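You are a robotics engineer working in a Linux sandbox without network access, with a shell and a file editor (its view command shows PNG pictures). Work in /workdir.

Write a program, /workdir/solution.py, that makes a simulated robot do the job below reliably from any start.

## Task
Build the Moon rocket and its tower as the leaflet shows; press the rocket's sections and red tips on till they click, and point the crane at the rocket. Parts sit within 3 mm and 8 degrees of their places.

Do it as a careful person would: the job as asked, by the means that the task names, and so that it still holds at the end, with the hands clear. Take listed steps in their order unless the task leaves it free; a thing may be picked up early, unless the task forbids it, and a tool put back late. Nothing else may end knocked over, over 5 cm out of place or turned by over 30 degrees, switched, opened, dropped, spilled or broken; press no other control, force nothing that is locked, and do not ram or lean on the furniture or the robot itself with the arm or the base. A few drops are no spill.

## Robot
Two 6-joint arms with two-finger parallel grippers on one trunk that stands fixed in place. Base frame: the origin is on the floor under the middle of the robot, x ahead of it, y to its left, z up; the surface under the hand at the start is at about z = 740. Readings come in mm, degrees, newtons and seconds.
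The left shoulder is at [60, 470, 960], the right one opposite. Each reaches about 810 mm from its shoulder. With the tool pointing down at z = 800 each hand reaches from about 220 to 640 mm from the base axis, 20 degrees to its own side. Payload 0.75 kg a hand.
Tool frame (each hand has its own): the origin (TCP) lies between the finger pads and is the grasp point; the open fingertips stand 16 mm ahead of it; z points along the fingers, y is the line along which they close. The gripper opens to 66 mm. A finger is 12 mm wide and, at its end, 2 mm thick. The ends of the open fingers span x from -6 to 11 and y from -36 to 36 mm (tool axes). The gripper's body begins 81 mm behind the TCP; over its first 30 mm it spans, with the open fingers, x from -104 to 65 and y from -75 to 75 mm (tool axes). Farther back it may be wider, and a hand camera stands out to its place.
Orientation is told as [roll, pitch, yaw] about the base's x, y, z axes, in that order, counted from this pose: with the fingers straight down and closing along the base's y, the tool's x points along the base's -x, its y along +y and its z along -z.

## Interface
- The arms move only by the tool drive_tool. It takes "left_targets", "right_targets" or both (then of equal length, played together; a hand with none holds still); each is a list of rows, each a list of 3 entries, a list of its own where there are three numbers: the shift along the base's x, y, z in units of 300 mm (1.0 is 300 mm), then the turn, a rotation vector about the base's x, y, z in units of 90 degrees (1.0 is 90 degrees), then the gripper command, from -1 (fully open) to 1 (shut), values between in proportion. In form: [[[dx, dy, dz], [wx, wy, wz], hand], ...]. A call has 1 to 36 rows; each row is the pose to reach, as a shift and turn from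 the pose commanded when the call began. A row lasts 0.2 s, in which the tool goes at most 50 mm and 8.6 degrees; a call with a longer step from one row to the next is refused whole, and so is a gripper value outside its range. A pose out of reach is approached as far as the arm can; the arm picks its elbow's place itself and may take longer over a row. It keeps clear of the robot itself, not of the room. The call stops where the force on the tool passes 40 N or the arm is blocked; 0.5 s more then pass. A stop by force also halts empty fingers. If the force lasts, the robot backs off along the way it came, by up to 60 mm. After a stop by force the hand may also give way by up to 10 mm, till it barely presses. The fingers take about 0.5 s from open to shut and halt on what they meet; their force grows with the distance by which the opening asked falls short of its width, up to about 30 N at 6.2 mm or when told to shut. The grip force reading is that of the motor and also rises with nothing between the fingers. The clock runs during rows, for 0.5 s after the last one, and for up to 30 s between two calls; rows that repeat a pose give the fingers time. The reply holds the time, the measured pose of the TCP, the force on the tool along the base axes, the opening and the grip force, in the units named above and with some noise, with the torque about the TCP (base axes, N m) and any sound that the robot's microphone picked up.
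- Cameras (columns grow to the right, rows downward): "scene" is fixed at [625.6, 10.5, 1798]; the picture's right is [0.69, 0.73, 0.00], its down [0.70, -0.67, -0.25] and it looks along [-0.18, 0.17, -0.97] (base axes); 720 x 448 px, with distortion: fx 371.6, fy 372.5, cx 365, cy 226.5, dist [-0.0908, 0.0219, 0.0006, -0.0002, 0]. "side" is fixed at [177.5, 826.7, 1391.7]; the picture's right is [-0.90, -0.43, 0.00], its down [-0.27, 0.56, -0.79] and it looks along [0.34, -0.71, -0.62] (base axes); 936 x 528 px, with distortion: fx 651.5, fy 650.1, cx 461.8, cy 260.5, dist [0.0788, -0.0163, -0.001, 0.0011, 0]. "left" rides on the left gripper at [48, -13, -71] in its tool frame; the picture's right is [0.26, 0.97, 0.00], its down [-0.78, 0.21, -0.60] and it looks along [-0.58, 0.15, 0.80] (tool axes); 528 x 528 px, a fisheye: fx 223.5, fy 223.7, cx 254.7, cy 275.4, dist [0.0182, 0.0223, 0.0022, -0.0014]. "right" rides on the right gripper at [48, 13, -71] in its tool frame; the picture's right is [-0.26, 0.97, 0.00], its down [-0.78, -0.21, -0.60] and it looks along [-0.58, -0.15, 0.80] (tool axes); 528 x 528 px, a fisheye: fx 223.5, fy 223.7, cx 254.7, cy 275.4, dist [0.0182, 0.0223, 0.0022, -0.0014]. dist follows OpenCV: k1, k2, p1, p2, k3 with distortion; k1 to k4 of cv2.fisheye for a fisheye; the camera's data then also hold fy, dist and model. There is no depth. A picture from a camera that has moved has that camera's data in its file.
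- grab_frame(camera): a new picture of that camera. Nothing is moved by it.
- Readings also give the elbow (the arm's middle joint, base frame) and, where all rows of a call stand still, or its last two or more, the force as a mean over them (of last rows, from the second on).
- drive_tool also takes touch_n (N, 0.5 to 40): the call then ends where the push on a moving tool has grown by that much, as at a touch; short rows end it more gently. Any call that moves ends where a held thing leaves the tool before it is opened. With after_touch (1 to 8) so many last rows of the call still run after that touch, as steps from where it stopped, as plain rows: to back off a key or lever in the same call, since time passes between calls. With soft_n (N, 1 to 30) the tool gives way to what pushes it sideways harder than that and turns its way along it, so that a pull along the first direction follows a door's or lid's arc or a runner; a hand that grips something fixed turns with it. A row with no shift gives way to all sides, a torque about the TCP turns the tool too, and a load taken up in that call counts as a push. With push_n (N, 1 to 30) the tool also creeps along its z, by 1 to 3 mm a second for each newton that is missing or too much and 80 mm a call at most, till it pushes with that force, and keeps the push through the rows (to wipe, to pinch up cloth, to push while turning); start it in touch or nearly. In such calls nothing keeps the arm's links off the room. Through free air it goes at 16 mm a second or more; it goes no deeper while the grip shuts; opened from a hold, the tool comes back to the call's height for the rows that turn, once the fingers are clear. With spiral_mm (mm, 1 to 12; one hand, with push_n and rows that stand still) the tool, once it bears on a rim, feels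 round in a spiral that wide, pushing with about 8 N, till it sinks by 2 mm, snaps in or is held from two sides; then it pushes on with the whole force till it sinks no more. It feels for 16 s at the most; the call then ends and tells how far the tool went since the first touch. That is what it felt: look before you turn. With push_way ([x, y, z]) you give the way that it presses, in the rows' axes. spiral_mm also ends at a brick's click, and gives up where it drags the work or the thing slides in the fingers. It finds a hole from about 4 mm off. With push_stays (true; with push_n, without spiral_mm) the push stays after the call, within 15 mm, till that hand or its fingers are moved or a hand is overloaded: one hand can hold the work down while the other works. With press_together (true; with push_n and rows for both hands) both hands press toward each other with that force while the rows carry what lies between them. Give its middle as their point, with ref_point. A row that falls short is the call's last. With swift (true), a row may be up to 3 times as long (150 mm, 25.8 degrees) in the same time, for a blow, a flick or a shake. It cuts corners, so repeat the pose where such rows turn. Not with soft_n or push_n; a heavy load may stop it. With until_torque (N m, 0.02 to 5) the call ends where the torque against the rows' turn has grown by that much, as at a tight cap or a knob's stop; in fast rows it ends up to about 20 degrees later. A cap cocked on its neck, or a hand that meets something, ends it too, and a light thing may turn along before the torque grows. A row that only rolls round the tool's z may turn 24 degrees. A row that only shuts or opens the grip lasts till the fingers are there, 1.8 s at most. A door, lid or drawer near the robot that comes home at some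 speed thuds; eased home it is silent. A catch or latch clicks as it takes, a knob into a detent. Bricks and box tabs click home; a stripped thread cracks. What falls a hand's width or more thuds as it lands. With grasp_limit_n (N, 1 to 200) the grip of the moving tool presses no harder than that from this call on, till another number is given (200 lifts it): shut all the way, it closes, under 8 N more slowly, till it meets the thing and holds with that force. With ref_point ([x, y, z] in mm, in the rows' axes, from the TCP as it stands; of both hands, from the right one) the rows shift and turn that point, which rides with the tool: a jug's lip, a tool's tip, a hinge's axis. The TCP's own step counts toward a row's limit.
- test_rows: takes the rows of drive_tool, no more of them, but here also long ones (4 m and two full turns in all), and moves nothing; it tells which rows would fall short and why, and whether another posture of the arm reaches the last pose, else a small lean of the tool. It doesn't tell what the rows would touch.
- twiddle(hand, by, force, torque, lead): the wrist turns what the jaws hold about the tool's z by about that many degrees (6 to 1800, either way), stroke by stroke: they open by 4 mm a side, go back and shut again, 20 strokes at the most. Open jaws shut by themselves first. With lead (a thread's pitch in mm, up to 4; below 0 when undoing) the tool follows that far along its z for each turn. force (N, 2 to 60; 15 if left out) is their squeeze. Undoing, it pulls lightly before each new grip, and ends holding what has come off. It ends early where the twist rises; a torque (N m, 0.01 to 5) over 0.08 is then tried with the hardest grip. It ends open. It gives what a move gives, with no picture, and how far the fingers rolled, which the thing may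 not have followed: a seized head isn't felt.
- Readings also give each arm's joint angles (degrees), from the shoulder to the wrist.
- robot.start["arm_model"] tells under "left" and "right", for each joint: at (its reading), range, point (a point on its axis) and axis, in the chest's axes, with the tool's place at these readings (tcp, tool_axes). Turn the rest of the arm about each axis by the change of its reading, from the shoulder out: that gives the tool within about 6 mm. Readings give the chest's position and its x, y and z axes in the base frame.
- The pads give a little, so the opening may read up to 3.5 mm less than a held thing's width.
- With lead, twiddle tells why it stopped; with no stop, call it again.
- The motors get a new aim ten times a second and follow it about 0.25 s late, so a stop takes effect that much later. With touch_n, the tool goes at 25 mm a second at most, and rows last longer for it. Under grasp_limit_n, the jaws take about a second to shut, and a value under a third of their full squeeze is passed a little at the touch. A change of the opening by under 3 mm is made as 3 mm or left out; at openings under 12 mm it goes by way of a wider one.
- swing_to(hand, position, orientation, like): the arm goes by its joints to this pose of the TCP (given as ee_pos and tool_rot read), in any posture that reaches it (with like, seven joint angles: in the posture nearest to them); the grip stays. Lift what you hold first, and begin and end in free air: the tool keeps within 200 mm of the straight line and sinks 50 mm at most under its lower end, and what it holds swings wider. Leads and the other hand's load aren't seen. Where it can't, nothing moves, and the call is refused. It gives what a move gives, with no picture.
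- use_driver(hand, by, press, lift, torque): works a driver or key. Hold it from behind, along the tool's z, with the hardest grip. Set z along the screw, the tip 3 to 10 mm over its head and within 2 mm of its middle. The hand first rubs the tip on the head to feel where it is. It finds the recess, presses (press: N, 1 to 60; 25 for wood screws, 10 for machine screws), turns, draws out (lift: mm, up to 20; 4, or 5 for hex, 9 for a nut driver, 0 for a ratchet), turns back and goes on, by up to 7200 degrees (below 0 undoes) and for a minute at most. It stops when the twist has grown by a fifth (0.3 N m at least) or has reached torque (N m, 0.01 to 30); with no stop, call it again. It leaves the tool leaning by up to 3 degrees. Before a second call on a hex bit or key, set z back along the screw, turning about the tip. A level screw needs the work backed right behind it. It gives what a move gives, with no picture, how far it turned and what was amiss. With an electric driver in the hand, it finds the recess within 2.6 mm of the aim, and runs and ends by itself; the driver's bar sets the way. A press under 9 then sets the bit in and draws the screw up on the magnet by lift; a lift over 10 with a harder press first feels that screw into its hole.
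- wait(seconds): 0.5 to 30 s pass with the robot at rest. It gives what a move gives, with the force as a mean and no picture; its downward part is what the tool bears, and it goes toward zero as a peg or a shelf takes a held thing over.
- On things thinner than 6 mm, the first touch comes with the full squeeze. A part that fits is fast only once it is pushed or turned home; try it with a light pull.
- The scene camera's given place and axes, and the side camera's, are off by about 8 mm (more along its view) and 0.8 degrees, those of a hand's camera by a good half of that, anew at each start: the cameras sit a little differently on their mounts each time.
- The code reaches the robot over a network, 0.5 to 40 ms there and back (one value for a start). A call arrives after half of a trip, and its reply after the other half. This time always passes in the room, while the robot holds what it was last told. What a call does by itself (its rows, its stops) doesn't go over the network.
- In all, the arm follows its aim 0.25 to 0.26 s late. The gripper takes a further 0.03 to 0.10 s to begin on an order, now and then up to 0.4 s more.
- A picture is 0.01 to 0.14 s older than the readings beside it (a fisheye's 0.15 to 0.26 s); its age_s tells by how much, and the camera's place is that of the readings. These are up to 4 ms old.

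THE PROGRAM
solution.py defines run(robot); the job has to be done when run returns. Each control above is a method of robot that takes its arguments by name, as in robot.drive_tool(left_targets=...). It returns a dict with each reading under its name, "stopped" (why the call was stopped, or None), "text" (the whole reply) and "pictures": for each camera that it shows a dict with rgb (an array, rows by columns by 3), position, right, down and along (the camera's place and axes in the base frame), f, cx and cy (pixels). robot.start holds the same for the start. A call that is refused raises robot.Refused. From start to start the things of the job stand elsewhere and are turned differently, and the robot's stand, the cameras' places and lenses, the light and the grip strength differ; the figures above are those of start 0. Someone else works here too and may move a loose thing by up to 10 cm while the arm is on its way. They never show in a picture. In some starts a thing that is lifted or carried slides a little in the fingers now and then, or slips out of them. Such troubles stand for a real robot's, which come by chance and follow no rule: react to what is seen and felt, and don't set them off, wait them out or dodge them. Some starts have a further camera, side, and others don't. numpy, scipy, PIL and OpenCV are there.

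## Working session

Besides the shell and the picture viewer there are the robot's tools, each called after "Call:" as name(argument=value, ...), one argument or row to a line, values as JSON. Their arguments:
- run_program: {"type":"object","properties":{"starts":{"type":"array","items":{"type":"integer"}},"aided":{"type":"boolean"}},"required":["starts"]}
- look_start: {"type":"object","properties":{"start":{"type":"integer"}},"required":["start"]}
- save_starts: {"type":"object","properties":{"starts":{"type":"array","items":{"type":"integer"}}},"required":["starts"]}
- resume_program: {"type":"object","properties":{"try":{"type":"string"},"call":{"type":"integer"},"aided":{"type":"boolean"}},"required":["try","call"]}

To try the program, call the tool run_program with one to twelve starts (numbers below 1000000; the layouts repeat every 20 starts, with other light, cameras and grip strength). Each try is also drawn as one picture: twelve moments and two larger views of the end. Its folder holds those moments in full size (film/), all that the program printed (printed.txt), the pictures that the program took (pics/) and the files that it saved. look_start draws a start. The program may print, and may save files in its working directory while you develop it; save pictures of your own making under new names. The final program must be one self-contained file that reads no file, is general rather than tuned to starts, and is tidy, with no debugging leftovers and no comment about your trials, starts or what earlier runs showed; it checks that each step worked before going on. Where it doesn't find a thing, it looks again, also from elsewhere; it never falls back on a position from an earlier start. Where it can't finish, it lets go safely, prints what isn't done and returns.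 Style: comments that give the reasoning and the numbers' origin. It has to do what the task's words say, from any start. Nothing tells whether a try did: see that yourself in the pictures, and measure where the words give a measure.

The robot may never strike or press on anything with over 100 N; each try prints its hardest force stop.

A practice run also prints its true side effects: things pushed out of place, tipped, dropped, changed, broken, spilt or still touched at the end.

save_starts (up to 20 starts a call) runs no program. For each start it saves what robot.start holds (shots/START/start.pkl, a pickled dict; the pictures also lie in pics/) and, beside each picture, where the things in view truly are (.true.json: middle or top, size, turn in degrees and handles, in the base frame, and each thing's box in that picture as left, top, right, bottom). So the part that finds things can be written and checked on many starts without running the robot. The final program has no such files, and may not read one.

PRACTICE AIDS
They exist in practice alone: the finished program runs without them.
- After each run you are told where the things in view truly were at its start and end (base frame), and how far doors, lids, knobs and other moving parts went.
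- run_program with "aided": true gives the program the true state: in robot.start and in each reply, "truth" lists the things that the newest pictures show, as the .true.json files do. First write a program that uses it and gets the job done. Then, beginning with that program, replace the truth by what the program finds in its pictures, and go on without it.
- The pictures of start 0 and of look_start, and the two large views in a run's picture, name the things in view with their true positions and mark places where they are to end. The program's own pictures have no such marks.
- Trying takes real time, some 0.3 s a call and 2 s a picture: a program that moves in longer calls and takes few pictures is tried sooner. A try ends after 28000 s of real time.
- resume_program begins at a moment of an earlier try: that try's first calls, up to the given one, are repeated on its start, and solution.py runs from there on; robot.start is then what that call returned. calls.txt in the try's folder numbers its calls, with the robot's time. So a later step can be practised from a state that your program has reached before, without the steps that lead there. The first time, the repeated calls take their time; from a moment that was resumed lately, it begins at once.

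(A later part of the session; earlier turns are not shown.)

```bash
cd /workdir; cat src/j_survey.py
```

```text
# ------------------------------------------------------------------ getting about, and keeping track

class Mishap(Exception):
    """A step didn't work out; it may be tried again."""


class Surveyor(Rig):
    """Knows where everything is: the landmarks, the loose parts and what must not be touched.

    Whatever a picture fails to show at its place goes into lost, to be searched for."""

    # Large parts are looked for first, so that their pixels aren't taken for small ones.
    KIT = ["first", "second", "tail", "tower", "tower", "booster", "booster", "ring", "third", "crane", "tip", "tip",
           "fin", "fin", "fin", "fin", "capsule", "escape"]
    # The share of its edges that a thing must show. True things mostly show 60 % or more, wrong places under 40 %.
    SURE, FOUND, MISSED = 0.6, 0.5, 0.35
    PLENTY = 100  # points on the pad's edges; fewer may all be on one straight edge, and fit anywhere along it
    # Heights, headings and tilts of the hand for seeing a spot from several sides.
    VIEWS = (210, 0, 10), (185, -40, 10), (185, 40, 10), (165, 0, -10)

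    def __init__(self, robot):
        super().__init__(robot)
        self.outlines = {arm: Outline(arm) for arm in self.arms}
        self.obstacles = [Body("stand", stand_shape(), np.eye(4))]
        self.pad, self.trays, self.loose, self.lost, self.parked = None, [], [], [], set()
        self.bumps = []  # bodies that mark where the floor isn't flat
        self.finders = {name: Finder(name, kind.shape, range(0, kind.period, ROUND), kind.period)
                        for name, kind in KINDS.items()}
        for name, shape, headings in (("leaflet", leaflet_shape(), range(-45, 46, ROUND)),  # it faces its reader
                                      ("green tray", tray_shape("green"), range(0, 180, ROUND)),
                                      ("blue tray", tray_shape("blue"), range(0, 180, ROUND)),
                                      ("pad", pad_shape(), range(0, 360, ROUND))):
            self.finders[name] = Finder(name, shape, headings)

    def built(self):
        return [body for body in self.things if body not in self.landmarks + self.loose]

    # -------------------------------------------------------------- moving

    def travel(self, arm, goal):
        path = route(self.outlines[arm], goal, self.things + self.obstacles)
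        if path is None:
            raise Mishap("there is no room on the way")
        self.parked.discard(arm)
        self.follow(arm, path, rest=2)
        if self.cut_short:
            raise Mishap("the arm was stopped on its way")
        # No friction is as large as 2.5 degrees, so the robot must then have changed its command by itself.
        if not arm.sure or abs(arm.q - path[-1]).max() > np.radians(2.5):
            self.take_command(arm)
            self.move(arm, goal, 8, rest=2)

    def park(self, arm):
        """Takes a hand to the side of the table, out of the other's way and the scene camera's."""
        if arm not in self.parked:
            self.travel(arm, shift(280, arm.side * 520, 1040) @ TOOL_DOWN)
            self.parked.add(arm)

    def work_with(self, arm):
        for other in self.arms:
            if other is not arm:
                self.park(other)

    def correct(self, arm, goal, tolerance, tries=2):
        """Friction leaves a move off by about a millimetre each way, by chance, so another may do better."""
        for _ in range(tries):
            miss = goal[:3, 3] - arm.T[:3, 3]
            if norm(miss[:2]) < tolerance and abs(miss[2]) < 1.8:
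                break
            self.move(arm, goal, 4)

    def view(self, arm, point, height, heading, tilt):
        """Brings a hand's camera to where it has a point of the table in view, ahead of the fingers, if it can."""
        way = point[:2] - arm.chain.shoulder[:2]
        for higher, back, ahead in sorted(itertools.product((0, 50, 110, 180), (0, 50, 100), (0, 20)), key=sum):
            x, y = arm.chain.shoulder[:2] + unit(way) * np.clip(norm(way) - 70 - back, 250, 510 + 3 * ahead - back)
            place = upright(x, y, TABLE_Z + height + higher, bearing(way) + heading)
            goal = place @ turn("y", -tilt - ahead) @ TOOL_DOWN
            load = apply(arm.held.local, KINDS[arm.held.name].skin) if arm.held else np.zeros((0, 3))
            others = [body for body in self.things + self.obstacles if body is not arm.held]
            if strain(arm, goal) < 3 and self.outlines[arm].room(arm.angles(goal), OPEN, others, load) > 2.4:
                self.work_with(arm)
                arm.opening = arm.opening if arm.held else OPEN
                self.travel(arm, goal)
                return True
        return False

    def nearest_arm(self, point):
        return min(self.arms, key=lambda arm: (arm.held is None, norm(point[:2] - arm.chain.shoulder[:2])))

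    # -------------------------------------------------------------- looking

    def shown(self, fit, body):
        """The share of a body's edges that fit, and their number.

        Glare can wipe out a flat thing's edges, so what is built on it may vouch for it."""
        share, count = fit.seen(body)
        return max(share, fit.seen(body, *(part for part in self.built() if part.rides(body)))[0]), count

    def missed(self, fit, body):
        """Whether a picture that shows enough of a body's place doesn't show the body; a lost one must show well."""
        share, count = self.shown(fit, body)
        return (count < self.PLENTY or share < self.SURE) if body in self.lost else (count > 40 and share < self.MISSED)

    def look(self, picture, free=None, reach=(9, 3), guesses=300, without=()):
        """Fits the arm, the landmarks and the free things to a picture of a hand.

        A tray that doesn't fit is just left out, since each part on it is looked for by itself."""
        free, covariance = free or {}, self.covariance.copy()
        fixed = [body for body in self.things if body not in [*self.loose, *free] and not any(map(body.rides, without))]
        fit = self.fit(picture, fixed + list(free), free, reach, guesses)
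        share, count = self.shown(fit, self.pad)
        if self.pad in fixed and share < self.SURE and count >= self.PLENTY:  # a wider search catches it after a nudge
            fit.undo()
            self.loosen(self.pad, 8)
            fit = self.fit(picture, fixed + list(free), free, (max(reach[0], 30), 9, 3), max(guesses, 2000))
            if self.shown(fit, self.pad)[0] < max(share + 0.15, self.SURE) or fit.seen(self.pad)[1] < self.PLENTY:
                fit.undo()
                self.covariance = covariance.copy()
                fit = self.fit(picture, fixed + list(free), free, reach, guesses)
        moved = [body for body in self.landmarks if body in fixed and self.missed(fit, body)]
        gone = self.pad in moved and (count >= self.PLENTY or self.pad in self.lost)
        self.lost = [body for body in self.lost if body not in fixed] + ([self.pad] if gone else [])
        if not moved:
            self.accept(fit)
            return fit
        fit.undo()
        self.covariance = covariance
        return self.look(picture, free, reach, guesses, [*without, *moved])

    def check_on_others(self, picture, but):
        """Refines the loose parts that a picture shows from near by, and notes those that have gone."""
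        for part in self.loose:
            if part not in [but, *self.lost] and norm(part.T[:3, 3] - picture.T[:3, 3]) < 260:
                fit = Fit([picture], self.things, [part], {part: resting_spread(part, 1.5)}, reach=(8, 3), guesses=100)
                if self.missed(fit, part):
                    self.lost.append(part)
                if fit.seen(part)[0] < 0.7 or fit.seen(part)[1] < 40:
                    fit.undo()

    def scout(self, arm, point, views=VIEWS, reach=(12, 4), guesses=500, without=()):
        """Pictures of a spot from several sides. Each stays put beside the nearest landmark as that is refined."""
        pictures = []
        for view in views:
            if self.view(arm, point, *view):
                pictures.append(self.shoot(arm))
                self.look(pictures[-1], None, reach, guesses, without)
                pictures[-1].freeze(min(self.landmarks, key=lambda body: norm(body.T[:2, 3] - point[:2])))
        return pictures

    # -------------------------------------------------------------- finding

    def spots(self, spacing, middle=None, radius=np.inf):
        """Where a thing may rest (x, y, floor): anywhere within reach, or near some point."""
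        grid = lattice(*WORK_AREA, spacing)
        grid = grid if middle is None else grid[norm(grid - middle[:2]) < radius]
        return np.c_[grid, floor_under(self.landmarks, grid)[0]]

    def settle_on_floor(self, part):
        """Makes a loose part ride on the tray or pad that it rests on."""
        middle = apply(part.T, part.shape.middle)[None, :2]
        part.attach(next((body for body in self.landmarks if floor_under([body], middle)[0] > TABLE_Z), None))

    def far_views(self):
        """Pictures of the table, best first: from the fixed cameras with the arms parked, then with the arms elsewhere
        since they may hide things, and at last from a raised hand."""
        cameras = [camera for camera in ("scene", "side") if camera in self.robot.start["pictures"]]
        postures = [(arm, np.array([450, arm.side * y])) for y in (250, 0, -200) for arm in self.arms]
        for arm, point in [(None, None)] * 2 + postures:
            if arm is None or self.view(arm, point, 300, 0, 10):
                yield from (Picture(self.robot.grab_frame(camera=camera)["pictures"][camera]) for camera in cameras)
        yield from (self.shoot(arm) for arm, point in postures if self.view(arm, point, 300, 0, 10))

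    def find_landmarks(self):
        """Finds the leaflet, the trays and the pad. A fair find counts only once a few pictures have shown no better."""
        found, stand, sources = {}, self.obstacles[:1], {}
        shares = dict.fromkeys(("leaflet", "green tray", "blue tray", "pad"), 0.0)
        spots = np.insert(lattice((200, -650), (900, 650), 14), 2, TABLE_Z, axis=1)
        for number, picture in enumerate(self.far_views()):
            picture.freeze()
            enough = 0.75 if number < 3 else self.SURE
            known = stand + [found[name] for name in found if shares[name] > enough]
            view = Evidence(picture, [], known)
            for name in (name for name in shares if shares[name] <= enough):
                where = spots[spots[:, 0] > 480] if name == "leaflet" else spots  # it stands behind the rest
                body, share = self.finders[name].find([view], where, known)
                if share > max(shares[name], self.SURE):
                    found[name], shares[name], sources[name] = body, share, picture
                    known.append(body)
                    view.explain([body])
            if min(shares.values()) > enough:
                break
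        else:
            raise Mishap("the leaflet, the trays and the pad weren't all found")
        self.obstacles[1:] = [found["leaflet"]]
        self.pad, self.trays = found["pad"], [found["green tray"], found["blue tray"]]
        self.begin_with([*self.trays, self.pad])
        self.loose, self.lost = [], []
        for name in ("green tray", "blue tray"):  # another camera is off in another way
            self.loosen(found[name], 0 if sources[name] is sources["pad"] else 12)

    def align(self, pictures):
        """Makes the trays and some pictures agree, since parts are told by how they differ from their ground."""
        play = spread(1.5, 1.5, 1.5, 0.3, 0.3, 0.3)
        for picture in pictures:
            picture.freeze()
        for tray in self.trays:
            near = [picture for picture in pictures if norm(picture.T[:2, 3] - tray.T[:2, 3]) < 230]
            free = {tray: spread(10, 10, yaw=3), **dict.fromkeys(near, play)}
            fit = Fit(near, self.things, [tray], free, reach=(30, 9, 3), guesses=2000)
            if self.missed(fit, tray):
                fit.undo()
                self.relocate(tray, near)
            self.loosen(tray, 2)
        for picture in pictures:
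            Fit([picture], self.things, self.landmarks, {picture: play}, reach=(8, 3), guesses=100)

    def adopt(self, part):
        self.things.append(part)
        self.loose.append(part)

    def find_parts(self, names, pictures, spots, faint):
        """Looks for loose parts at spots in pictures of the hands; returns the names of those not found for sure.

        Doubtful finds are added to faint, each with the share of its edges that it shows."""
        others = self.obstacles + [body for body in self.things if body not in self.landmarks]
        views, missing = [Evidence(picture, self.landmarks, others) for picture in pictures], list(names)
        # A find that is faint or lies may be a piece of another part, so it has to wait till those are accounted for.
        for choosy, name in itertools.product((True, False), names):
            part, share = self.finders[name].find(views, spots, self.things) if views and name in missing else (None, 0)
            if share < self.FOUND or choosy and (share < KINDS[name].sure or lies(part)):
                continue
            self.settle_on_floor(part)
            if share < KINDS[name].sure:
                faint.append((share, part))
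                continue
            missing.remove(name)
            self.adopt(part)
            for view in views:
                view.explain([part])
                # Each part that is found also pins the pictures down better for the smaller ones to come.
                play = spread(0.7, 0.7, 0.7, 0.15, 0.15, 0.15)
                Fit([view.picture], self.things, self.things, {view.picture: play}, reach=(3,))
        return missing

    def search(self, names, near, faint=()):
        """Looks for parts round a point, then round the landmarks, then all over the table.

        A doubtful find is first looked at from near by; it counts only if no better one shows anywhere."""
        faint, done = list(faint), []
        wider = [body.T[:2, 3] for body in self.landmarks] + list(lattice((320, -480), (700, 500), 240))
        points = [near[:2]] + sorted(wider, key=lambda point: norm(point - near[:2]))
        while names and points:
            leads = [part.T[:2, 3] for _, part in sorted(faint, key=lambda find: -find[0])[:3] if part.name in names]
            leads = [lead for lead in leads if all(norm(lead - point) > 50 for point in done)]
            done.append(leads[0] if leads else points.pop(0))
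            pictures = self.scout(self.nearest_arm(done[-1]), done[-1])
            self.align(pictures)
            names = self.find_parts(names, pictures, self.spots(4, done[-1], 180), faint)
        for _, part in sorted(faint, key=lambda find: -find[0]):
            if part.name in names and all(norm((part.T - other.T)[:2, 3]) > 20 for other in self.loose):
                names.remove(part.name)
                self.adopt(part)
        if names:
            raise Mishap(f"the {names[0]} is nowhere to be seen")

    def calibrate(self, arm):
        """Learns an arm's errors roughly. Till then its readings and the landmarks may together be 45 px off.

        So wide a search can go astray, so it counts only if the pad then fits well; the trays just lead the way."""
        for view in (240, 0, 10), (210, 35, 25), (210, -35, 20), (290, 0, 0), (180, 0, 30):
            if self.view(arm, self.pad.T[:3, 3], *view):
                fit = self.fit(self.shoot(arm), self.landmarks, None, (48, 20, 9, 4), 4000)
                share, count = fit.seen(self.pad)
                if share > self.SURE and count >= self.PLENTY:
                    self.accept(fit)
                    for tray in self.trays:
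                        self.loosen(tray, 5)
                    return
                fit.undo()
        raise Mishap(f"the {arm.hand} hand can't make out the pad")

    def survey(self):
        """Finds all loose parts anew. While nothing is built, the landmarks and the arms' errors are found anew too."""
        built, pictures = self.built(), []
        if not built:
            for arm in self.arms:
                self.park(arm)
            self.find_landmarks()
        # The arm that sees the pad from nearer goes first, which leaves less in doubt for the other.
        for arm in sorted(self.arms, key=lambda arm: arm is not self.nearest_arm(self.pad.T[:3, 3])):
            if not built:
                self.calibrate(arm)
            # A far tray's plain edges are easily taken for others, so trays count only from near by.
            sides = (210, 35, 25), (210, -35, 20)
            pictures += self.scout(arm, self.pad.T[:3, 3], sides, (24, 9, 3), 2000, self.trays)
            for tray, other in itertools.permutations(self.trays):
                if self.nearest_arm(tray.T[:3, 3]) is arm:
                    pictures += self.scout(arm, tray.T[:3, 3], self.VIEWS, (24, 9, 3), 2000, [other])
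        self.things, self.loose, self.lost = self.landmarks + built, [], [self.pad] if self.pad in self.lost else []
        self.recover()
        self.align(pictures)
        spots, missing = self.spots(4), collections.Counter(self.KIT) - collections.Counter(part.name for part in built)
        spots, faint = spots[spots[:, 2] == TABLE_Z + TRAY_FLOOR], []
        self.search(self.find_parts(list(missing.elements()), pictures, spots, faint), self.trays[0].T[:3, 3], faint)
        if not built:  # the fins come in holders, whose low ribs stay on the tray
            self.bumps = [Body("holder", part.shape, part.T, part.parent) for part in self.loose if part.name == "fin"]

    def relocate(self, landmark, pictures):
        """Finds a tray or the pad that was moved, if it can; what stands on it goes along."""
        grounds = [body for body in self.landmarks if body is not landmark]
        others = [body for body in self.things + self.obstacles if not body.rides(landmark)]
        views = [Evidence(picture, grounds, others, [landmark]) for picture in pictures]
        spots = self.spots(8, landmark.T[:3, 3], 140) * (1, 1, 0) + (0, 0, TABLE_Z)
        body, share = self.finders[landmark.name].find(views, spots, others) if views else (None, 0)
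        if share > self.FOUND:
            # A tray looks the same either way round, and a shove doesn't turn it so far.
            landmark.T = upright(*body.T[:3, 3], yaw_of(landmark.T) + wrap(yaw_of(body.T) - yaw_of(landmark.T), 180))
            self.loosen(landmark, 3)
        return share > self.FOUND

    def recover(self):
        """Searches for whatever is lost. A part can be searched for only with empty hands."""
        if self.pad in self.lost:
            self.lost.remove(self.pad)  # it may show again from elsewhere
            middle = self.pad.T[:3, 3]
            pictures = self.scout(self.nearest_arm(middle), middle, ((260, 0, 10), (230, -40, 10), (230, 40, 10)))
            if self.pad in self.lost:
                if not self.relocate(self.pad, pictures):
                    raise Mishap("the pad isn't to be found")
                self.lost.remove(self.pad)
        parts = sorted(self.lost, key=lambda part: self.KIT.index(part.name))
        if parts and not any(arm.held for arm in self.arms):
            for part in parts:
                for listed in (self.lost, self.loose, self.things):
                    listed.remove(part)
            self.search([part.name for part in parts], parts[0].T[:3, 3])
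```

```bash
cd /workdir; cat src/k_build.py | head -240
```

```text
# ------------------------------------------------------------------ building

class Builder(Surveyor):
    ROUNDS = 12  # carries and mishaps that one step may take before the job is given up
    HARDEST = 36  # N; push fits take up to about 25, and the joints' friction some more

    def __init__(self, robot):
        super().__init__(robot)
        self.groups = leaflet_steps()
        self.origin, self.taken_at = None, None  # the held part's pose and the hand's when it was gripped
        self.balked = False  # whether setting this part down has been broken off once
        self.arranged = np.eye(4)  # where the pad was when its place was last judged
        self.shaken = False  # whether there is a sign that something built has come apart

    def heard(self, word):
        return sum(sound.count(word) for sound in self.sounds)

    def lose(self, part, why):
        if part not in self.lost:
            self.lost.append(part)
        return Mishap(f"the {part.name} {why}")

    # -------------------------------------------------------------- the pad

    def arrange_pad(self):
        """Draws the empty pad a little nearer or turns it, if a place on it is all but out of both hands' reach.

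        It is moved no more than need be, and stays well within the 50 mm and 30 degrees that the task allows."""
        def costs(place):
            pad = Body("pad", self.pad.shape, place)
            return rehearse(list(self.outlines.values()), pad, self.trays, self.loose, self.obstacles)

        def clear(place):
            skin = apply(place, self.pad.shape.skin(10))
            return all(body.distance(skin).min() > 8 for body in self.things + self.obstacles if body is not self.pad)

        here = self.pad.T
        best = costs(here), here
        # 7 is the cost of a second carry and an awkward posture, 11 that of a third carry as well.
        for bearable, far, angle in (7, 28, 20), (11, 42, 24):
            if best[0].max() > bearable:
                places = [shift(far * x, far * y) @ here @ turn("z", yaw)
                          for x, y in ((0, 0), (-1, 0), (-0.6, 0.8), (-0.6, -0.8)) for yaw in (0, angle, -angle)][1:]
                rivals = [(costs(place), place) for place in places if clear(place)]
                rival = min(rivals, key=lambda way: norm(way[0]), default=best)
                best = rival if norm(rival[0]) < norm(best[0]) - 1 else best
        if best[1] is not here:
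            self.draw_pad(best[1])
        self.arranged = self.pad.T

    def draw_pad(self, place):
        """Slides the pad over the table by the rocket's square peg, which is 18.2 mm wide."""
        holds = [shift(ROCKET_X) @ on_tiptoe(turn("z", heading) @ turn("y", -tilt) @ TOOL_DOWN, PAD_TOP + 2.5)
                 for heading in range(45, 360, 90) for tilt in (0, 12, 24, 34, 43)]
        ends = np.array([shift(z=40) @ self.pad.T, place])
        arm, hold = min(itertools.product(self.arms, holds),
                        key=lambda way: strain(way[0], ends @ way[1]).sum() + way[1][2, 2] * 3)
        self.work_with(arm)
        arm.opening = 36
        self.travel(arm, shift(z=40) @ self.pad.T @ hold)
        for height in (14, 0):
            self.look(self.shoot(arm))
            if self.pad in self.lost:
                raise Mishap("the pad has been moved")
            self.move(arm, shift(z=height) @ self.pad.T @ hold, 5, rest=2, free=height > 0)
        self.correct(arm, self.pad.T @ hold, 1.5, 3)
        self.grip(arm, 0)
        grasp, gripped = inverse(self.pad.T) @ arm.T, 14 < arm.width < 22
        if gripped:
            self.move(arm, place @ grasp, 3, rest=2, free=False)
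            drawn = arm.T @ inverse(grasp)
            self.pad.T = self.arranged = upright(*drawn[:2, 3], TABLE_Z, yaw_of(drawn))
        self.grip(arm, 36)
        self.move(arm, shift(z=40) @ arm.T, 5)
        self.loosen(self.pad, 5)
        self.scout(arm, self.pad.T[:3, 3], self.VIEWS[1:3], (24, 9, 3), 2000)
        if not gripped or self.pad in self.lost:
            raise Mishap("the pad didn't come along")

    # -------------------------------------------------------------- taking a part

    def sight(self, arm, part, doubt):
        """Makes sure that a loose part is still about where it was, and refines its pose."""
        before = part.local
        fit = self.look(self.shoot(arm), {part: resting_spread(part, doubt)}, (8 + 3 * doubt, 4), 600)
        share, count = fit.seen(part)
        if share < self.MISSED and count > 25:
            part.local = before
            raise self.lose(part, "isn't where it was")

    def recognise(self, arm, part):
        """Takes a first near look at a part, and at those round it.

        From afar a fin, or a part that lies, looks much the same at several headings, so these are all tried."""
        picture, before = self.shoot(arm), part.T
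        share = self.look(picture, {part: resting_spread(part, 3)}, (17, 4), 600).seen(part)[0]
        rivals, middle = [(share + 0.03, part.T)], shift(*apply(before, self.finders[part.name].centre))
        for angle in range(30, 360, 30) if lies(part) else [180] * (part.name == "fin"):
            part.T = middle @ turn("z", angle) @ inverse(middle) @ before
            fit = Fit([picture], self.things, [part], {part: resting_spread(part, 3)}, reach=(17, 4), guesses=600)
            rivals.append((fit.seen(part)[0], part.T))
        share, part.T = max(rivals, key=lambda rival: rival[0])
        if share < self.FOUND:
            part.T = before
            raise self.lose(part, "isn't where it was")
        if norm(gap(before, part.T)[3:]) > np.radians(25):
            raise Mishap(f"the {part.name} faces another way")
        self.check_on_others(picture, part)
        if any(body in self.loose and norm(body.T[:2, 3] - part.T[:2, 3]) < 200 for body in self.lost):
            raise Mishap(f"something near the {part.name} has been moved")

    def holds(self, arm):
        """The pads give by up to 3.5 mm, and empty fingers shut to about nothing."""
        return abs(arm.width + 1.5 - KINDS[arm.held.name].width) < 5 and arm.width > 1.2

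    def inspect(self, arm, doubt, base=None):
        """Makes sure that the part is still in the fingers, and finds how it sits there and where its base is."""
        part, picture = arm.held, self.shoot(arm)
        if not self.holds(arm):
            raise Mishap(f"the {part.name} isn't in the fingers")
        before = part.local
        for size, reach, guesses, least in (doubt, (9, 3), 300, self.FOUND), (7, (30, 9, 3), 3000, self.MISSED):
            # The pads let it slide between them and swivel about their line, but little else.
            free = {part: spread_about(arm.T @ GRIP_POINT, part.T, size, 0.3, size, 0.4, 1.5 * size, 0.4)}
            # A built part stands a little off its place, by the play of all joints below it.
            fit = self.look(picture, {**free, **({base: spread(0.4, 0.4, 0.2)} if base else {})}, reach, guesses)
            if fit.seen(part)[0] > least or fit.seen(part)[1] < 15:
                return fit
            part.local = before
        raise Mishap(f"the {part.name} has shifted in the fingers")

    def take(self, part, leg):
        arm, kind = leg.arm, KINDS[part.name]

        def above(height):
            return leaned(arm, shift(0, 0, height) @ part.T @ leg.hold, part.T[:3, 3] + (0, 0, height))

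        part.T = part.T @ leg.spin
        arm.opening = kind.opening
        self.travel(arm, above(leg.rise + 25))
        self.recognise(arm, part)
        self.move(arm, above(leg.rise), 8, rest=2)
        self.sight(arm, part, 1)
        self.correct(arm, above(leg.rise), (kind.opening - kind.width) / 5, 4)
        try:
            self.move(arm, above(1), 5, rest=2, free=False, touch_n=14)
            # Friction may keep the hand up to 6 mm high; a fingertip that lands on the part keeps it 11 or more.
            if arm.T[2, 3] > above(9)[2, 3]:
                raise self.lose(part, "was in the fingers' way")
            self.sight(arm, part, 0.6)
        except Mishap:
            self.move(arm, shift(0, 0, leg.rise) @ arm.T, 5, free=False)
            raise
        self.correct(arm, above(0), 1.5)
        self.grip(arm, 0, kind.force)
        if part.parent in self.trays:  # the light tray follows a part that the fingers pull aside, above all a fin
            self.loosen(part.parent, 3 if part.name == "fin" else 1.5)
        self.origin, self.taken_at, self.balked, arm.held = part.T, arm.T, False, part
        part.attach(arm)
        # Shutting has centred the part between the fingers and squared it to them.
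        miss = gap(inverse(leg.hold @ GRIP_POINT), inverse(GRIP_POINT) @ part.local)
        swivel = GRIP_POINT @ pose(axes=rotation((0, miss[4], 0))) @ inverse(leg.hold @ GRIP_POINT)
        grip = (leg.hold @ GRIP_POINT)[:3, 3]
        part.local = shift(*(apply(part.local, grip) - apply(swivel, grip)) * (1, 0, 1)) @ swivel
        if not self.holds(arm):
            self.release(arm, self.origin, None, leg.rise)
            raise self.lose(part, "wasn't gripped")
        self.move(arm, leaned(arm, shift(0, 0, 20) @ arm.T, part.T[:3, 3] + (0, 0, 20)), 5, rest=2)
        self.inspect(arm, 1.2)

    # -------------------------------------------------------------- putting it down

    def let_go(self, arm, T, parent):
        """Opens the fingers; the part is then taken to be at T."""
        part, arm.held = arm.held, None
        self.grip(arm, KINDS[part.name].opening)
        part.attach(parent)
        part.T = T

    def release(self, arm, T, parent, rise):
        """Lets go of the part and lifts the fingers clear of it."""
        self.let_go(arm, T, parent)
        self.move(arm, leaned(arm, shift(0, 0, rise) @ arm.T, T[:3, 3] + (0, 0, rise)), 5, rest=2)

    def price(self, arm, place, rise):
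        """How awkward it is to bring the held part down to a pose as it now sits in the fingers (inf: impossible)."""
        part, outline = arm.held, self.outlines[arm]
        tools = [shift(0, 0, height) @ place @ inverse(part.local) for height in (3, rise)]
        others = [body for body in self.things + self.obstacles if body is not part]
        room = min(outline.room(arm.angles(tool), KINDS[part.name].opening, others) for tool in tools)
        return strain(arm, np.array(tools)).max() + 8 * (1 - min(room, 1)) ** 2 if room > outline.LEAST / 2 else np.inf

    def set_down(self, arm, spot, rise):
        part = arm.held

        def above(height):
            return leaned(arm, shift(0, 0, height) @ spot @ inverse(part.local), spot[:3, 3] + (0, 0, height))

        self.travel(arm, above(25))
        with contextlib.suppress(Mishap):  # it is lowered till it bears, however it sits
            self.inspect(arm, 2.5)
        self.move(arm, above(5), 6)
        self.correct(arm, above(5), 2, 1)
        self.move(arm, above(-2), 1.5, free=False)
        landed = part.T[2, 3]
        self.press(arm, above(0), 8, lambda: part.T[2, 3] < spot[2, 3] + 1)
        # The hand's height is known to within 5 mm, so a part that stays higher has met something.
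        if min(landed, part.T[2, 3]) > spot[2, 3] + 5.5 and not self.balked:
            self.balked = True
            self.bumps.append(Body("bump", part.shape, spot))
            self.move(arm, above(25), 5)
            raise Mishap(f"there is something under the {part.name}")
        self.release(arm, pose((*part.T[:2, 3], spot[2, 3]), spot[:3, :3]), None, rise)
        self.settle_on_floor(part)
        self.sight(arm, part, 1.5)

    def put_away(self, arm):
        """Frees a hand after a mishap, by setting its part down where that is easiest."""
        part, kind = arm.held, KINDS[arm.held.name]
        if not self.holds(arm):
            floor = floor_under(self.landmarks, part.T[None, :2, 3])[0][0]
            self.release(arm, upright(*part.T[:2, 3], floor), None, 10)
            self.lose(part, "has slipped out")
            return
        others = [body for body in self.things + self.obstacles + self.bumps if body is not part]
        spots = [rest.T @ spin for rest in resting_places(self.landmarks, others, kind) for spin in kind.spins]
        if self.pad in self.lost:  # it may be anywhere but on a tray
            spots = [spot for spot in spots if spot[2, 3] == TABLE_Z + TRAY_FLOOR]
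        spots += [self.origin] * (part.name != "fin")  # a fin might miss its narrow holder
        spots.sort(key=lambda spot: strain(arm, spot @ inverse(part.local)) + norm(spot[:3, 3] - part.T[:3, 3]) / 300)
        rise = kind.shape.high[2] + 22 - inverse(part.local)[2, 3]
        # A part that can be stood nowhere is laid down however it sits, with the hand as it was when it took it.
        back = self.taken_at @ part.local
        back = shift(z=apply(self.origin, kind.skin)[:, 2].min() - apply(back, kind.skin)[:, 2].min()) @ back
        self.set_down(arm, next((spot for spot in spots[:300] if self.price(arm, spot, rise) < 6), back), max(rise, 35))

    def mount(self, leg):
        """Brings the held part onto its peg or into its slot, presses it home and lets go."""
        arm, part, step = leg.arm, leg.arm.held, leg.station.step
        base, offset = step.ground(self.pad), np.zeros(2)
```

```bash
cd /workdir; cat src/k_build.py | tail -n +241; cat rs.py
```

```text
        def seat(aside=0.0):
            return base.T @ shift(aside) @ step.local @ leg.end_spin

        def above(height, aside=0.0):
            place = shift(*offset, height) @ seat(aside)
            return leaned(arm, place @ inverse(part.local), place[:3, 3])

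        def height():
            return part.T[2, 3] - seat()[2, 3]

        def entered():
            # That is deeper than the bevels of peg and socket allow for a miss. A catch holds a part up to 4 mm high.
            return height() < max(step.entry - 3.2, 4.1)

        def look(doubt):
            fit = self.inspect(arm, doubt, base if step.base else None)
            if self.pad in self.lost:
                raise Mishap("the pad has been moved")
            if step.base and self.missed(fit, base):
                self.shaken = True
                raise Mishap(f"the {step.base.title} isn't in its place")

        self.sounds.clear()
        self.travel(arm, above(step.entry + 25, step.aside))
        look(2.5)
        if self.price(arm, seat(), step.entry + 8) == np.inf:
            raise Mishap(f"the {part.name} sits too far askew in the fingers")
        self.move(arm, above(step.entry + 4, step.aside), 6, rest=2)
        # A tall part sways in the fingers when it is stirred, and with its foot hidden its lean is seen a degree or
        # two off. So each further try also lands it a little ahead of the seat or behind it.
        for ahead, *radii in (0, 1.2), (-1.5, 1.2, 2.2), (1.5, 1.2, 2.2), (-3, 1.5, 2.8), (3, 1.5, 2.8), (0, 1.8, 3.5):
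            look(0.8)
            offset[:] = ahead * np.cross(arm.T[:3, 1], (0, 0, 1))[:2]
            self.correct(arm, above(step.entry + 3.5), 0.9, 3)
            self.move(arm, above(step.entry - 6), 1.5, free=False)
            self.press(arm, above(0), 8, entered)
            for radius in radii:
                if not entered():
                    self.stir(arm, above(step.entry - 1), radius, 6)
                    self.press(arm, above(0), 8, entered)
            if entered() and height() > 4.1:
                self.move(arm, above(0), 2.5, free=False)
                self.press(arm, above(0), 16, lambda: height() < 3.5)
            # The fits are loose: what is left of the way, the part slides by its own weight.
            if entered() and height() < 5.5:
                # A part that lands on its peg's rim can swivel in the fingers, which feels as if it had gone in.
                with contextlib.suppress(Mishap):  # a white part before a white one may show too few edges to tell
                    self.inspect(arm, 3)
                if lean_of(part.T) < 9:
                    break
            self.move(arm, above(step.entry + 6), 3, rest=2, free=False)
        else:
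            raise Mishap(f"the {step.title} didn't find its seat")
        self.loosen(self.pad, 0.7)
        tool = above(0)
        self.let_go(arm, seat(), base)
        if step.clicks:
            self.press_home(arm, part, tool)
        self.move(arm, leaned(arm, shift(0, 0, leg.end_rise) @ tool, part.T[:3, 3] + (0, 0, leg.end_rise)), 5, rest=2)
        self.confirm(arm, part, step)

    def clicked(self):
        """Whether the part has clicked, and any joint below that the jerk popped open has clicked shut again."""
        return self.heard("snap") + self.heard("click") > self.heard("pop")

    def press_home(self, arm, part, tool):
        """Presses a part on till it clicks: with the fingertips on its shoulder, since the pads slide at 15 N or so."""
        kind = KINDS[part.name]
        height, opening = kind.neck
        play = max(kind.shape.distance(np.array([(0, opening / 2, height + 3.5)]))[0], 0)
        stance = on_tiptoe(inverse(part.T) @ tool, height)

        def poised(clear):
            place = shift(0, 0, clear) @ part.T
            return leaned(arm, place @ stance, place[:3, 3])

        for _ in range(5):
            if self.clicked():
                break
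            self.move(arm, poised(3.5), 5, rest=2)
            if self.missed(self.look(self.shoot(arm), {part: spread(0.5, 0.5, 0.5)}), part):
                break
            self.correct(arm, poised(3.5), 1.2, 3)
            self.grip(arm, opening, kind.force)
            if play:
                self.correct(arm, poised(3.5), 1.5)
                self.move(arm, poised(-1.5), 1.5, free=False)
            # Pushing down from where the fingertips have landed bends the stack least, unless they hold its neck aside.
            aside = (inverse(arm.T) @ poised(0))[1, 3]
            line = arm.T @ shift(y=aside - np.clip(aside, -play, play))
            # A wider shoulder forgives more. Fingers that have squeezed themselves up a tip's cone would slide off it.
            if norm((line - poised(0))[:2, 3]) < 1.5 + 0.07 * opening and arm.T[2, 3] < poised(7)[2, 3]:
                self.press(arm, line, self.HARDEST, lambda: self.clicked() or arm.T[2, 3] < poised(-7.5)[2, 3])
            self.grip(arm, kind.opening)

    def confirm(self, arm, part, step):
        """Looks whether a part that was let go is in its place; if not, it counts as loose again.

        From above, a picture tells a height only to some 7 mm; the finer test was the one by touch."""
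        seat = part.local
        share, count = self.look(self.shoot(arm), {part: spread(1, 1, 3, 1, 1)}, (14, 3), 600).seen(part)
        if count > 25 and share < self.MISSED:
            raise self.lose(part, "isn't in its place")
        if step.clicks and self.clicked():
            step.fast = True
        elif gap(seat, part.local)[2] > 10:
            raise Mishap(f"the {step.title} isn't home")
        part.local, step.part = step.local, part
        self.loose.remove(part)

    # -------------------------------------------------------------- the whole job

    def audit(self):
        """Looks the built parts over. One that is gone counts as loose again, and so does what stood on it."""
        middle = self.pad.T[:3, 3]
        pictures = self.scout(self.nearest_arm(middle), middle, ((330, -30, 25), (330, 30, 25)))
        self.sounds.clear()
        self.shaken, gone = self.pad in self.lost, []
        if self.shaken:
            raise Mishap("the pad has been moved")
        for step in itertools.chain(*self.groups):
            if step.part:
                fit = Fit(pictures, self.things, [step.part], {step.part: spread(1, 1, 1)}, reach=(5, 3))
                fit.undo()
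                if self.missed(fit, step.part) or step.base in gone:
                    gone.append(step)
                    self.loose.append(step.part)
                    self.lost.append(step.part)
                    step.part, step.fast = None, False
        if gone:
            raise Mishap(f"the {gone[0].title} isn't in its place any more")

    def advance(self, steps, chance):
        """Makes one carry toward any of these steps."""
        if not any(part.name == steps[0].name for part in self.loose):
            self.search([steps[0].name], self.pad.T[:3, 3])
        _, leg, part = next_carry(list(self.outlines.values()), self.landmarks, self.things + self.obstacles,
                                  self.loose, [step.station(self.pad) for step in steps], self.bumps, chance)
        if leg is None:
            raise self.lose(part, "can't be brought to its place by either hand")
        self.work_with(leg.arm)
        self.take(part, leg)
        if leg.station.step:
            self.mount(leg)
        else:
            self.set_down(leg.arm, leg.station.T @ leg.end_spin, leg.end_rise)

    def free_hands(self):
        for arm in self.arms:
            if arm.held:
                self.put_away(arm)

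    def due(self):
        """The steps that may come next."""
        return next(filter(None, ([step for step in group if step.part is None] for group in self.groups)), [])

    def build(self):
        rounds, surveyed = collections.Counter(), False
        for arm in self.arms:
            self.take_command(arm)
        while True:
            task = tuple(self.due())
            rounds[task] += 1
            if rounds[task] > self.ROUNDS:
                raise Mishap("one step has failed too often")
            try:
                self.free_hands()
                # When a step keeps failing, one part may have been taken for another.
                surveyed &= rounds[task] != self.ROUNDS // 2
                if not surveyed:
                    self.survey()
                    surveyed = True
                self.recover()
                if self.shaken or self.heard("thud") or not self.due():
                    self.audit()
                if not self.due():
                    return
                if not self.built() and rounds[task] < 5 and norm((self.pad.T - self.arranged)[:3, 3]) > 15:
                    self.arrange_pad()
                self.advance(self.due(), 0.4 * max(rounds[task] - 3, 0))
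            except Mishap as mishap:
                print(f"Trying again: {mishap}.")
            except self.robot.Refused as refusal:  # the command may have drifted from what it is taken to be
                print(f"Trying again: {refusal}.")
                for arm in self.arms:
                    self.take_command(arm)
            except Exception as error:  # a fit that breaks down, say; what is known of the table is then in doubt
                print(f"Trying again: {error!r}.")
                surveyed = False

    def withdraw(self):
        """Sets down what is held and takes both hands clear, as far as that can be done."""
        for action in [self.free_hands] + [functools.partial(self.park, arm) for arm in self.arms]:
                action()


def run(robot):
    builder = Builder(robot)
    try:
        builder.build()
    except Mishap as mishap:
        print(f"Giving up: {mishap}.")
    builder.withdraw()
    undone = [step.title + (" (no click was heard)" if step.part else "")
              for step in itertools.chain(*builder.groups) if step.part is None or step.clicks and not step.fast]
    print("Not done: " + ", ".join(undone) if undone else "The rocket and its tower are built.")
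"""replays recorded surveys offline: rs.py RUN.."""
from off import *
import truth
V='-v' in sys.argv
def dd(d): return np.r_[d[:3],np.degrees(d[3:])]
class Fake:
    class Refused(Exception): pass
    def __init__(s,run):
        s.n=int(run.split('start')[1]); s.start=pickle.load(open(f'/workdir/shots/{s.n}/start.pkl','rb'))
        F=sorted([f for f in glob.glob(f'/workdir/runs/{run}/pics/*.json') if not f.endswith('true.json') and not f.split('/')[-1].startswith('000')],key=lambda f:int(f.split('/')[-1].split('_')[0]))
        s.scene=[f for f in F if 'scene' in f][0]; s.hand=[f for f in F if 'scene' not in f][:14]
    def data(s,f): return {**json.load(open(f)),'rgb':cv2.imread(f[:-5]+'.png')[...,::-1]}
    def grab_frame(s,camera): return {'pictures':{camera:s.start['pictures']['side'] if camera=='side' else s.data(s.scene if camera=='scene' else s.next)}}
class Stop(Exception): pass
class S(Builder):
    def take_command(s,arm): pass
    def park(s,arm): pass
    def travel(s,arm,goal):
        best=(1e9,None)
        for f in s.robot.hand:
            if arm.hand in f.split('/')[-1]:
                j=json.load(open(f)); T=Picture({**j,'rgb':np.zeros((2,2,3))}).read@inverse(arm.given_mount); d=gap(T,goal)
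                best=min(best,(norm(d[:3])+200*norm(d[3:]),f))
        if best[0]>70: raise Stop('no such picture %.0f'%best[0])
        s.robot.next=best[1]; s.forget(arm,300)
    def view(s,*a):
        try: return super().view(*a)
        except Stop as e:
            if V: print('   (no picture)')
            return False
    def search(s,names,near): s.missing=list(names)
    def look(s,pic,*a,**k):
        P=[x.T for x in s.landmarks]; T=pic.parent.T; f=super().look(pic,*a,**k)
        if V: print('  look',pic.parent.hand,*['%s %.2f/%d'%(x.name[0],*f.seen(x))+(' MOVED%s'%dd(gap(p,x.T))[[0,1,5]] if norm(gap(p,x.T))>2 else '') for x,p in zip(s.landmarks,P) if f.seen(x)[1]>10],'arm',dd(gap(T,pic.parent.T))[:3],'LOST' if s.lost else '')
        s.shares+= [(x.name[0],f.seen(x)[0]) for x in s.landmarks if f.seen(x)[1]>150]
        return f
_find=Finder.find
def find(f,views,*a):
    b,sh=_find(f,views,*a)
    if b: b.share=sh
    FOUND.append((f.name,sh)); return b,sh
Finder.find=find
NAMES={'first':'first','second':'second','tail':'tail','tower':'tower','booster':'booster','ring':'ring','third':'third','crane':'crane','fin':'fin','capsule':'capsule'}
def main(run):
    global FOUND; FOUND=[]
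    t=time.process_time(); r=Fake(run); b=S(r); b.missing=[]; b.shares=[]
    try: b.survey()
    except Mishap as e: print('MISHAP',e)
    TT=truth.things(r.n); out=[]; errs=[]
    for p in b.loose:
        c=[x for x in TT if p.name in x['name'] and not (p.name=='tower' and ('crane' in x['name'] or 'escape' in x['name']))]
        m=apply(p.T,p.shape.middle if p.name!='crane' else (24.7,0,15))
        e=min([(norm(m[:2]-x['centre'][:2]),tuple(m[:2]-x['centre'][:2])) for x in c])[1] if c else None
        if e is not None: errs.append(e)
        p.e=e
    mean=np.median(errs,0) if errs else 0
    for p in b.loose:
        bad=p.e is not None and norm(np.array(p.e)-mean)>9
        out.append('%s%02.0f%s%s'%(p.name[:3],100*p.share,'L' if lies(p) else '','(BAD %.0f)'%norm(np.array(p.e)-mean) if bad else ''))
    sh=lambda k:'%s %.2f/%.2f'%(k,np.min([s for n,s in b.shares if n==k] or [0]),np.mean([s for n,s in b.shares if n==k] or [0]))
    print(run,sh('p'),sh('g'),sh('b'),'off',np.round(mean,1),'cpu %.0f'%(time.process_time()-t),'\n   ',*out,'MISSING %s'%[(n,round(s,2)) for n,s in FOUND if n in b.missing and s<b.FOUND] if b.missing else '',flush=True)
    return b
ALL='016_start21 016_start22 016_start23 016_start25 028_start26 028_start27 028_start43 028_start45 032_start48 032_start49 032_start50 032_start51 033_start60 033_start64 033_start70 033_start72'.split()
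if __name__=='__main__':
    A=[a for a in sys.argv[1:] if a!='-v']
    for run in (ALL[::2] if A==['a'] else ALL[1::2] if A==['b'] else [r for r in ALL if r[-2:] in A] or A): main(run)
```

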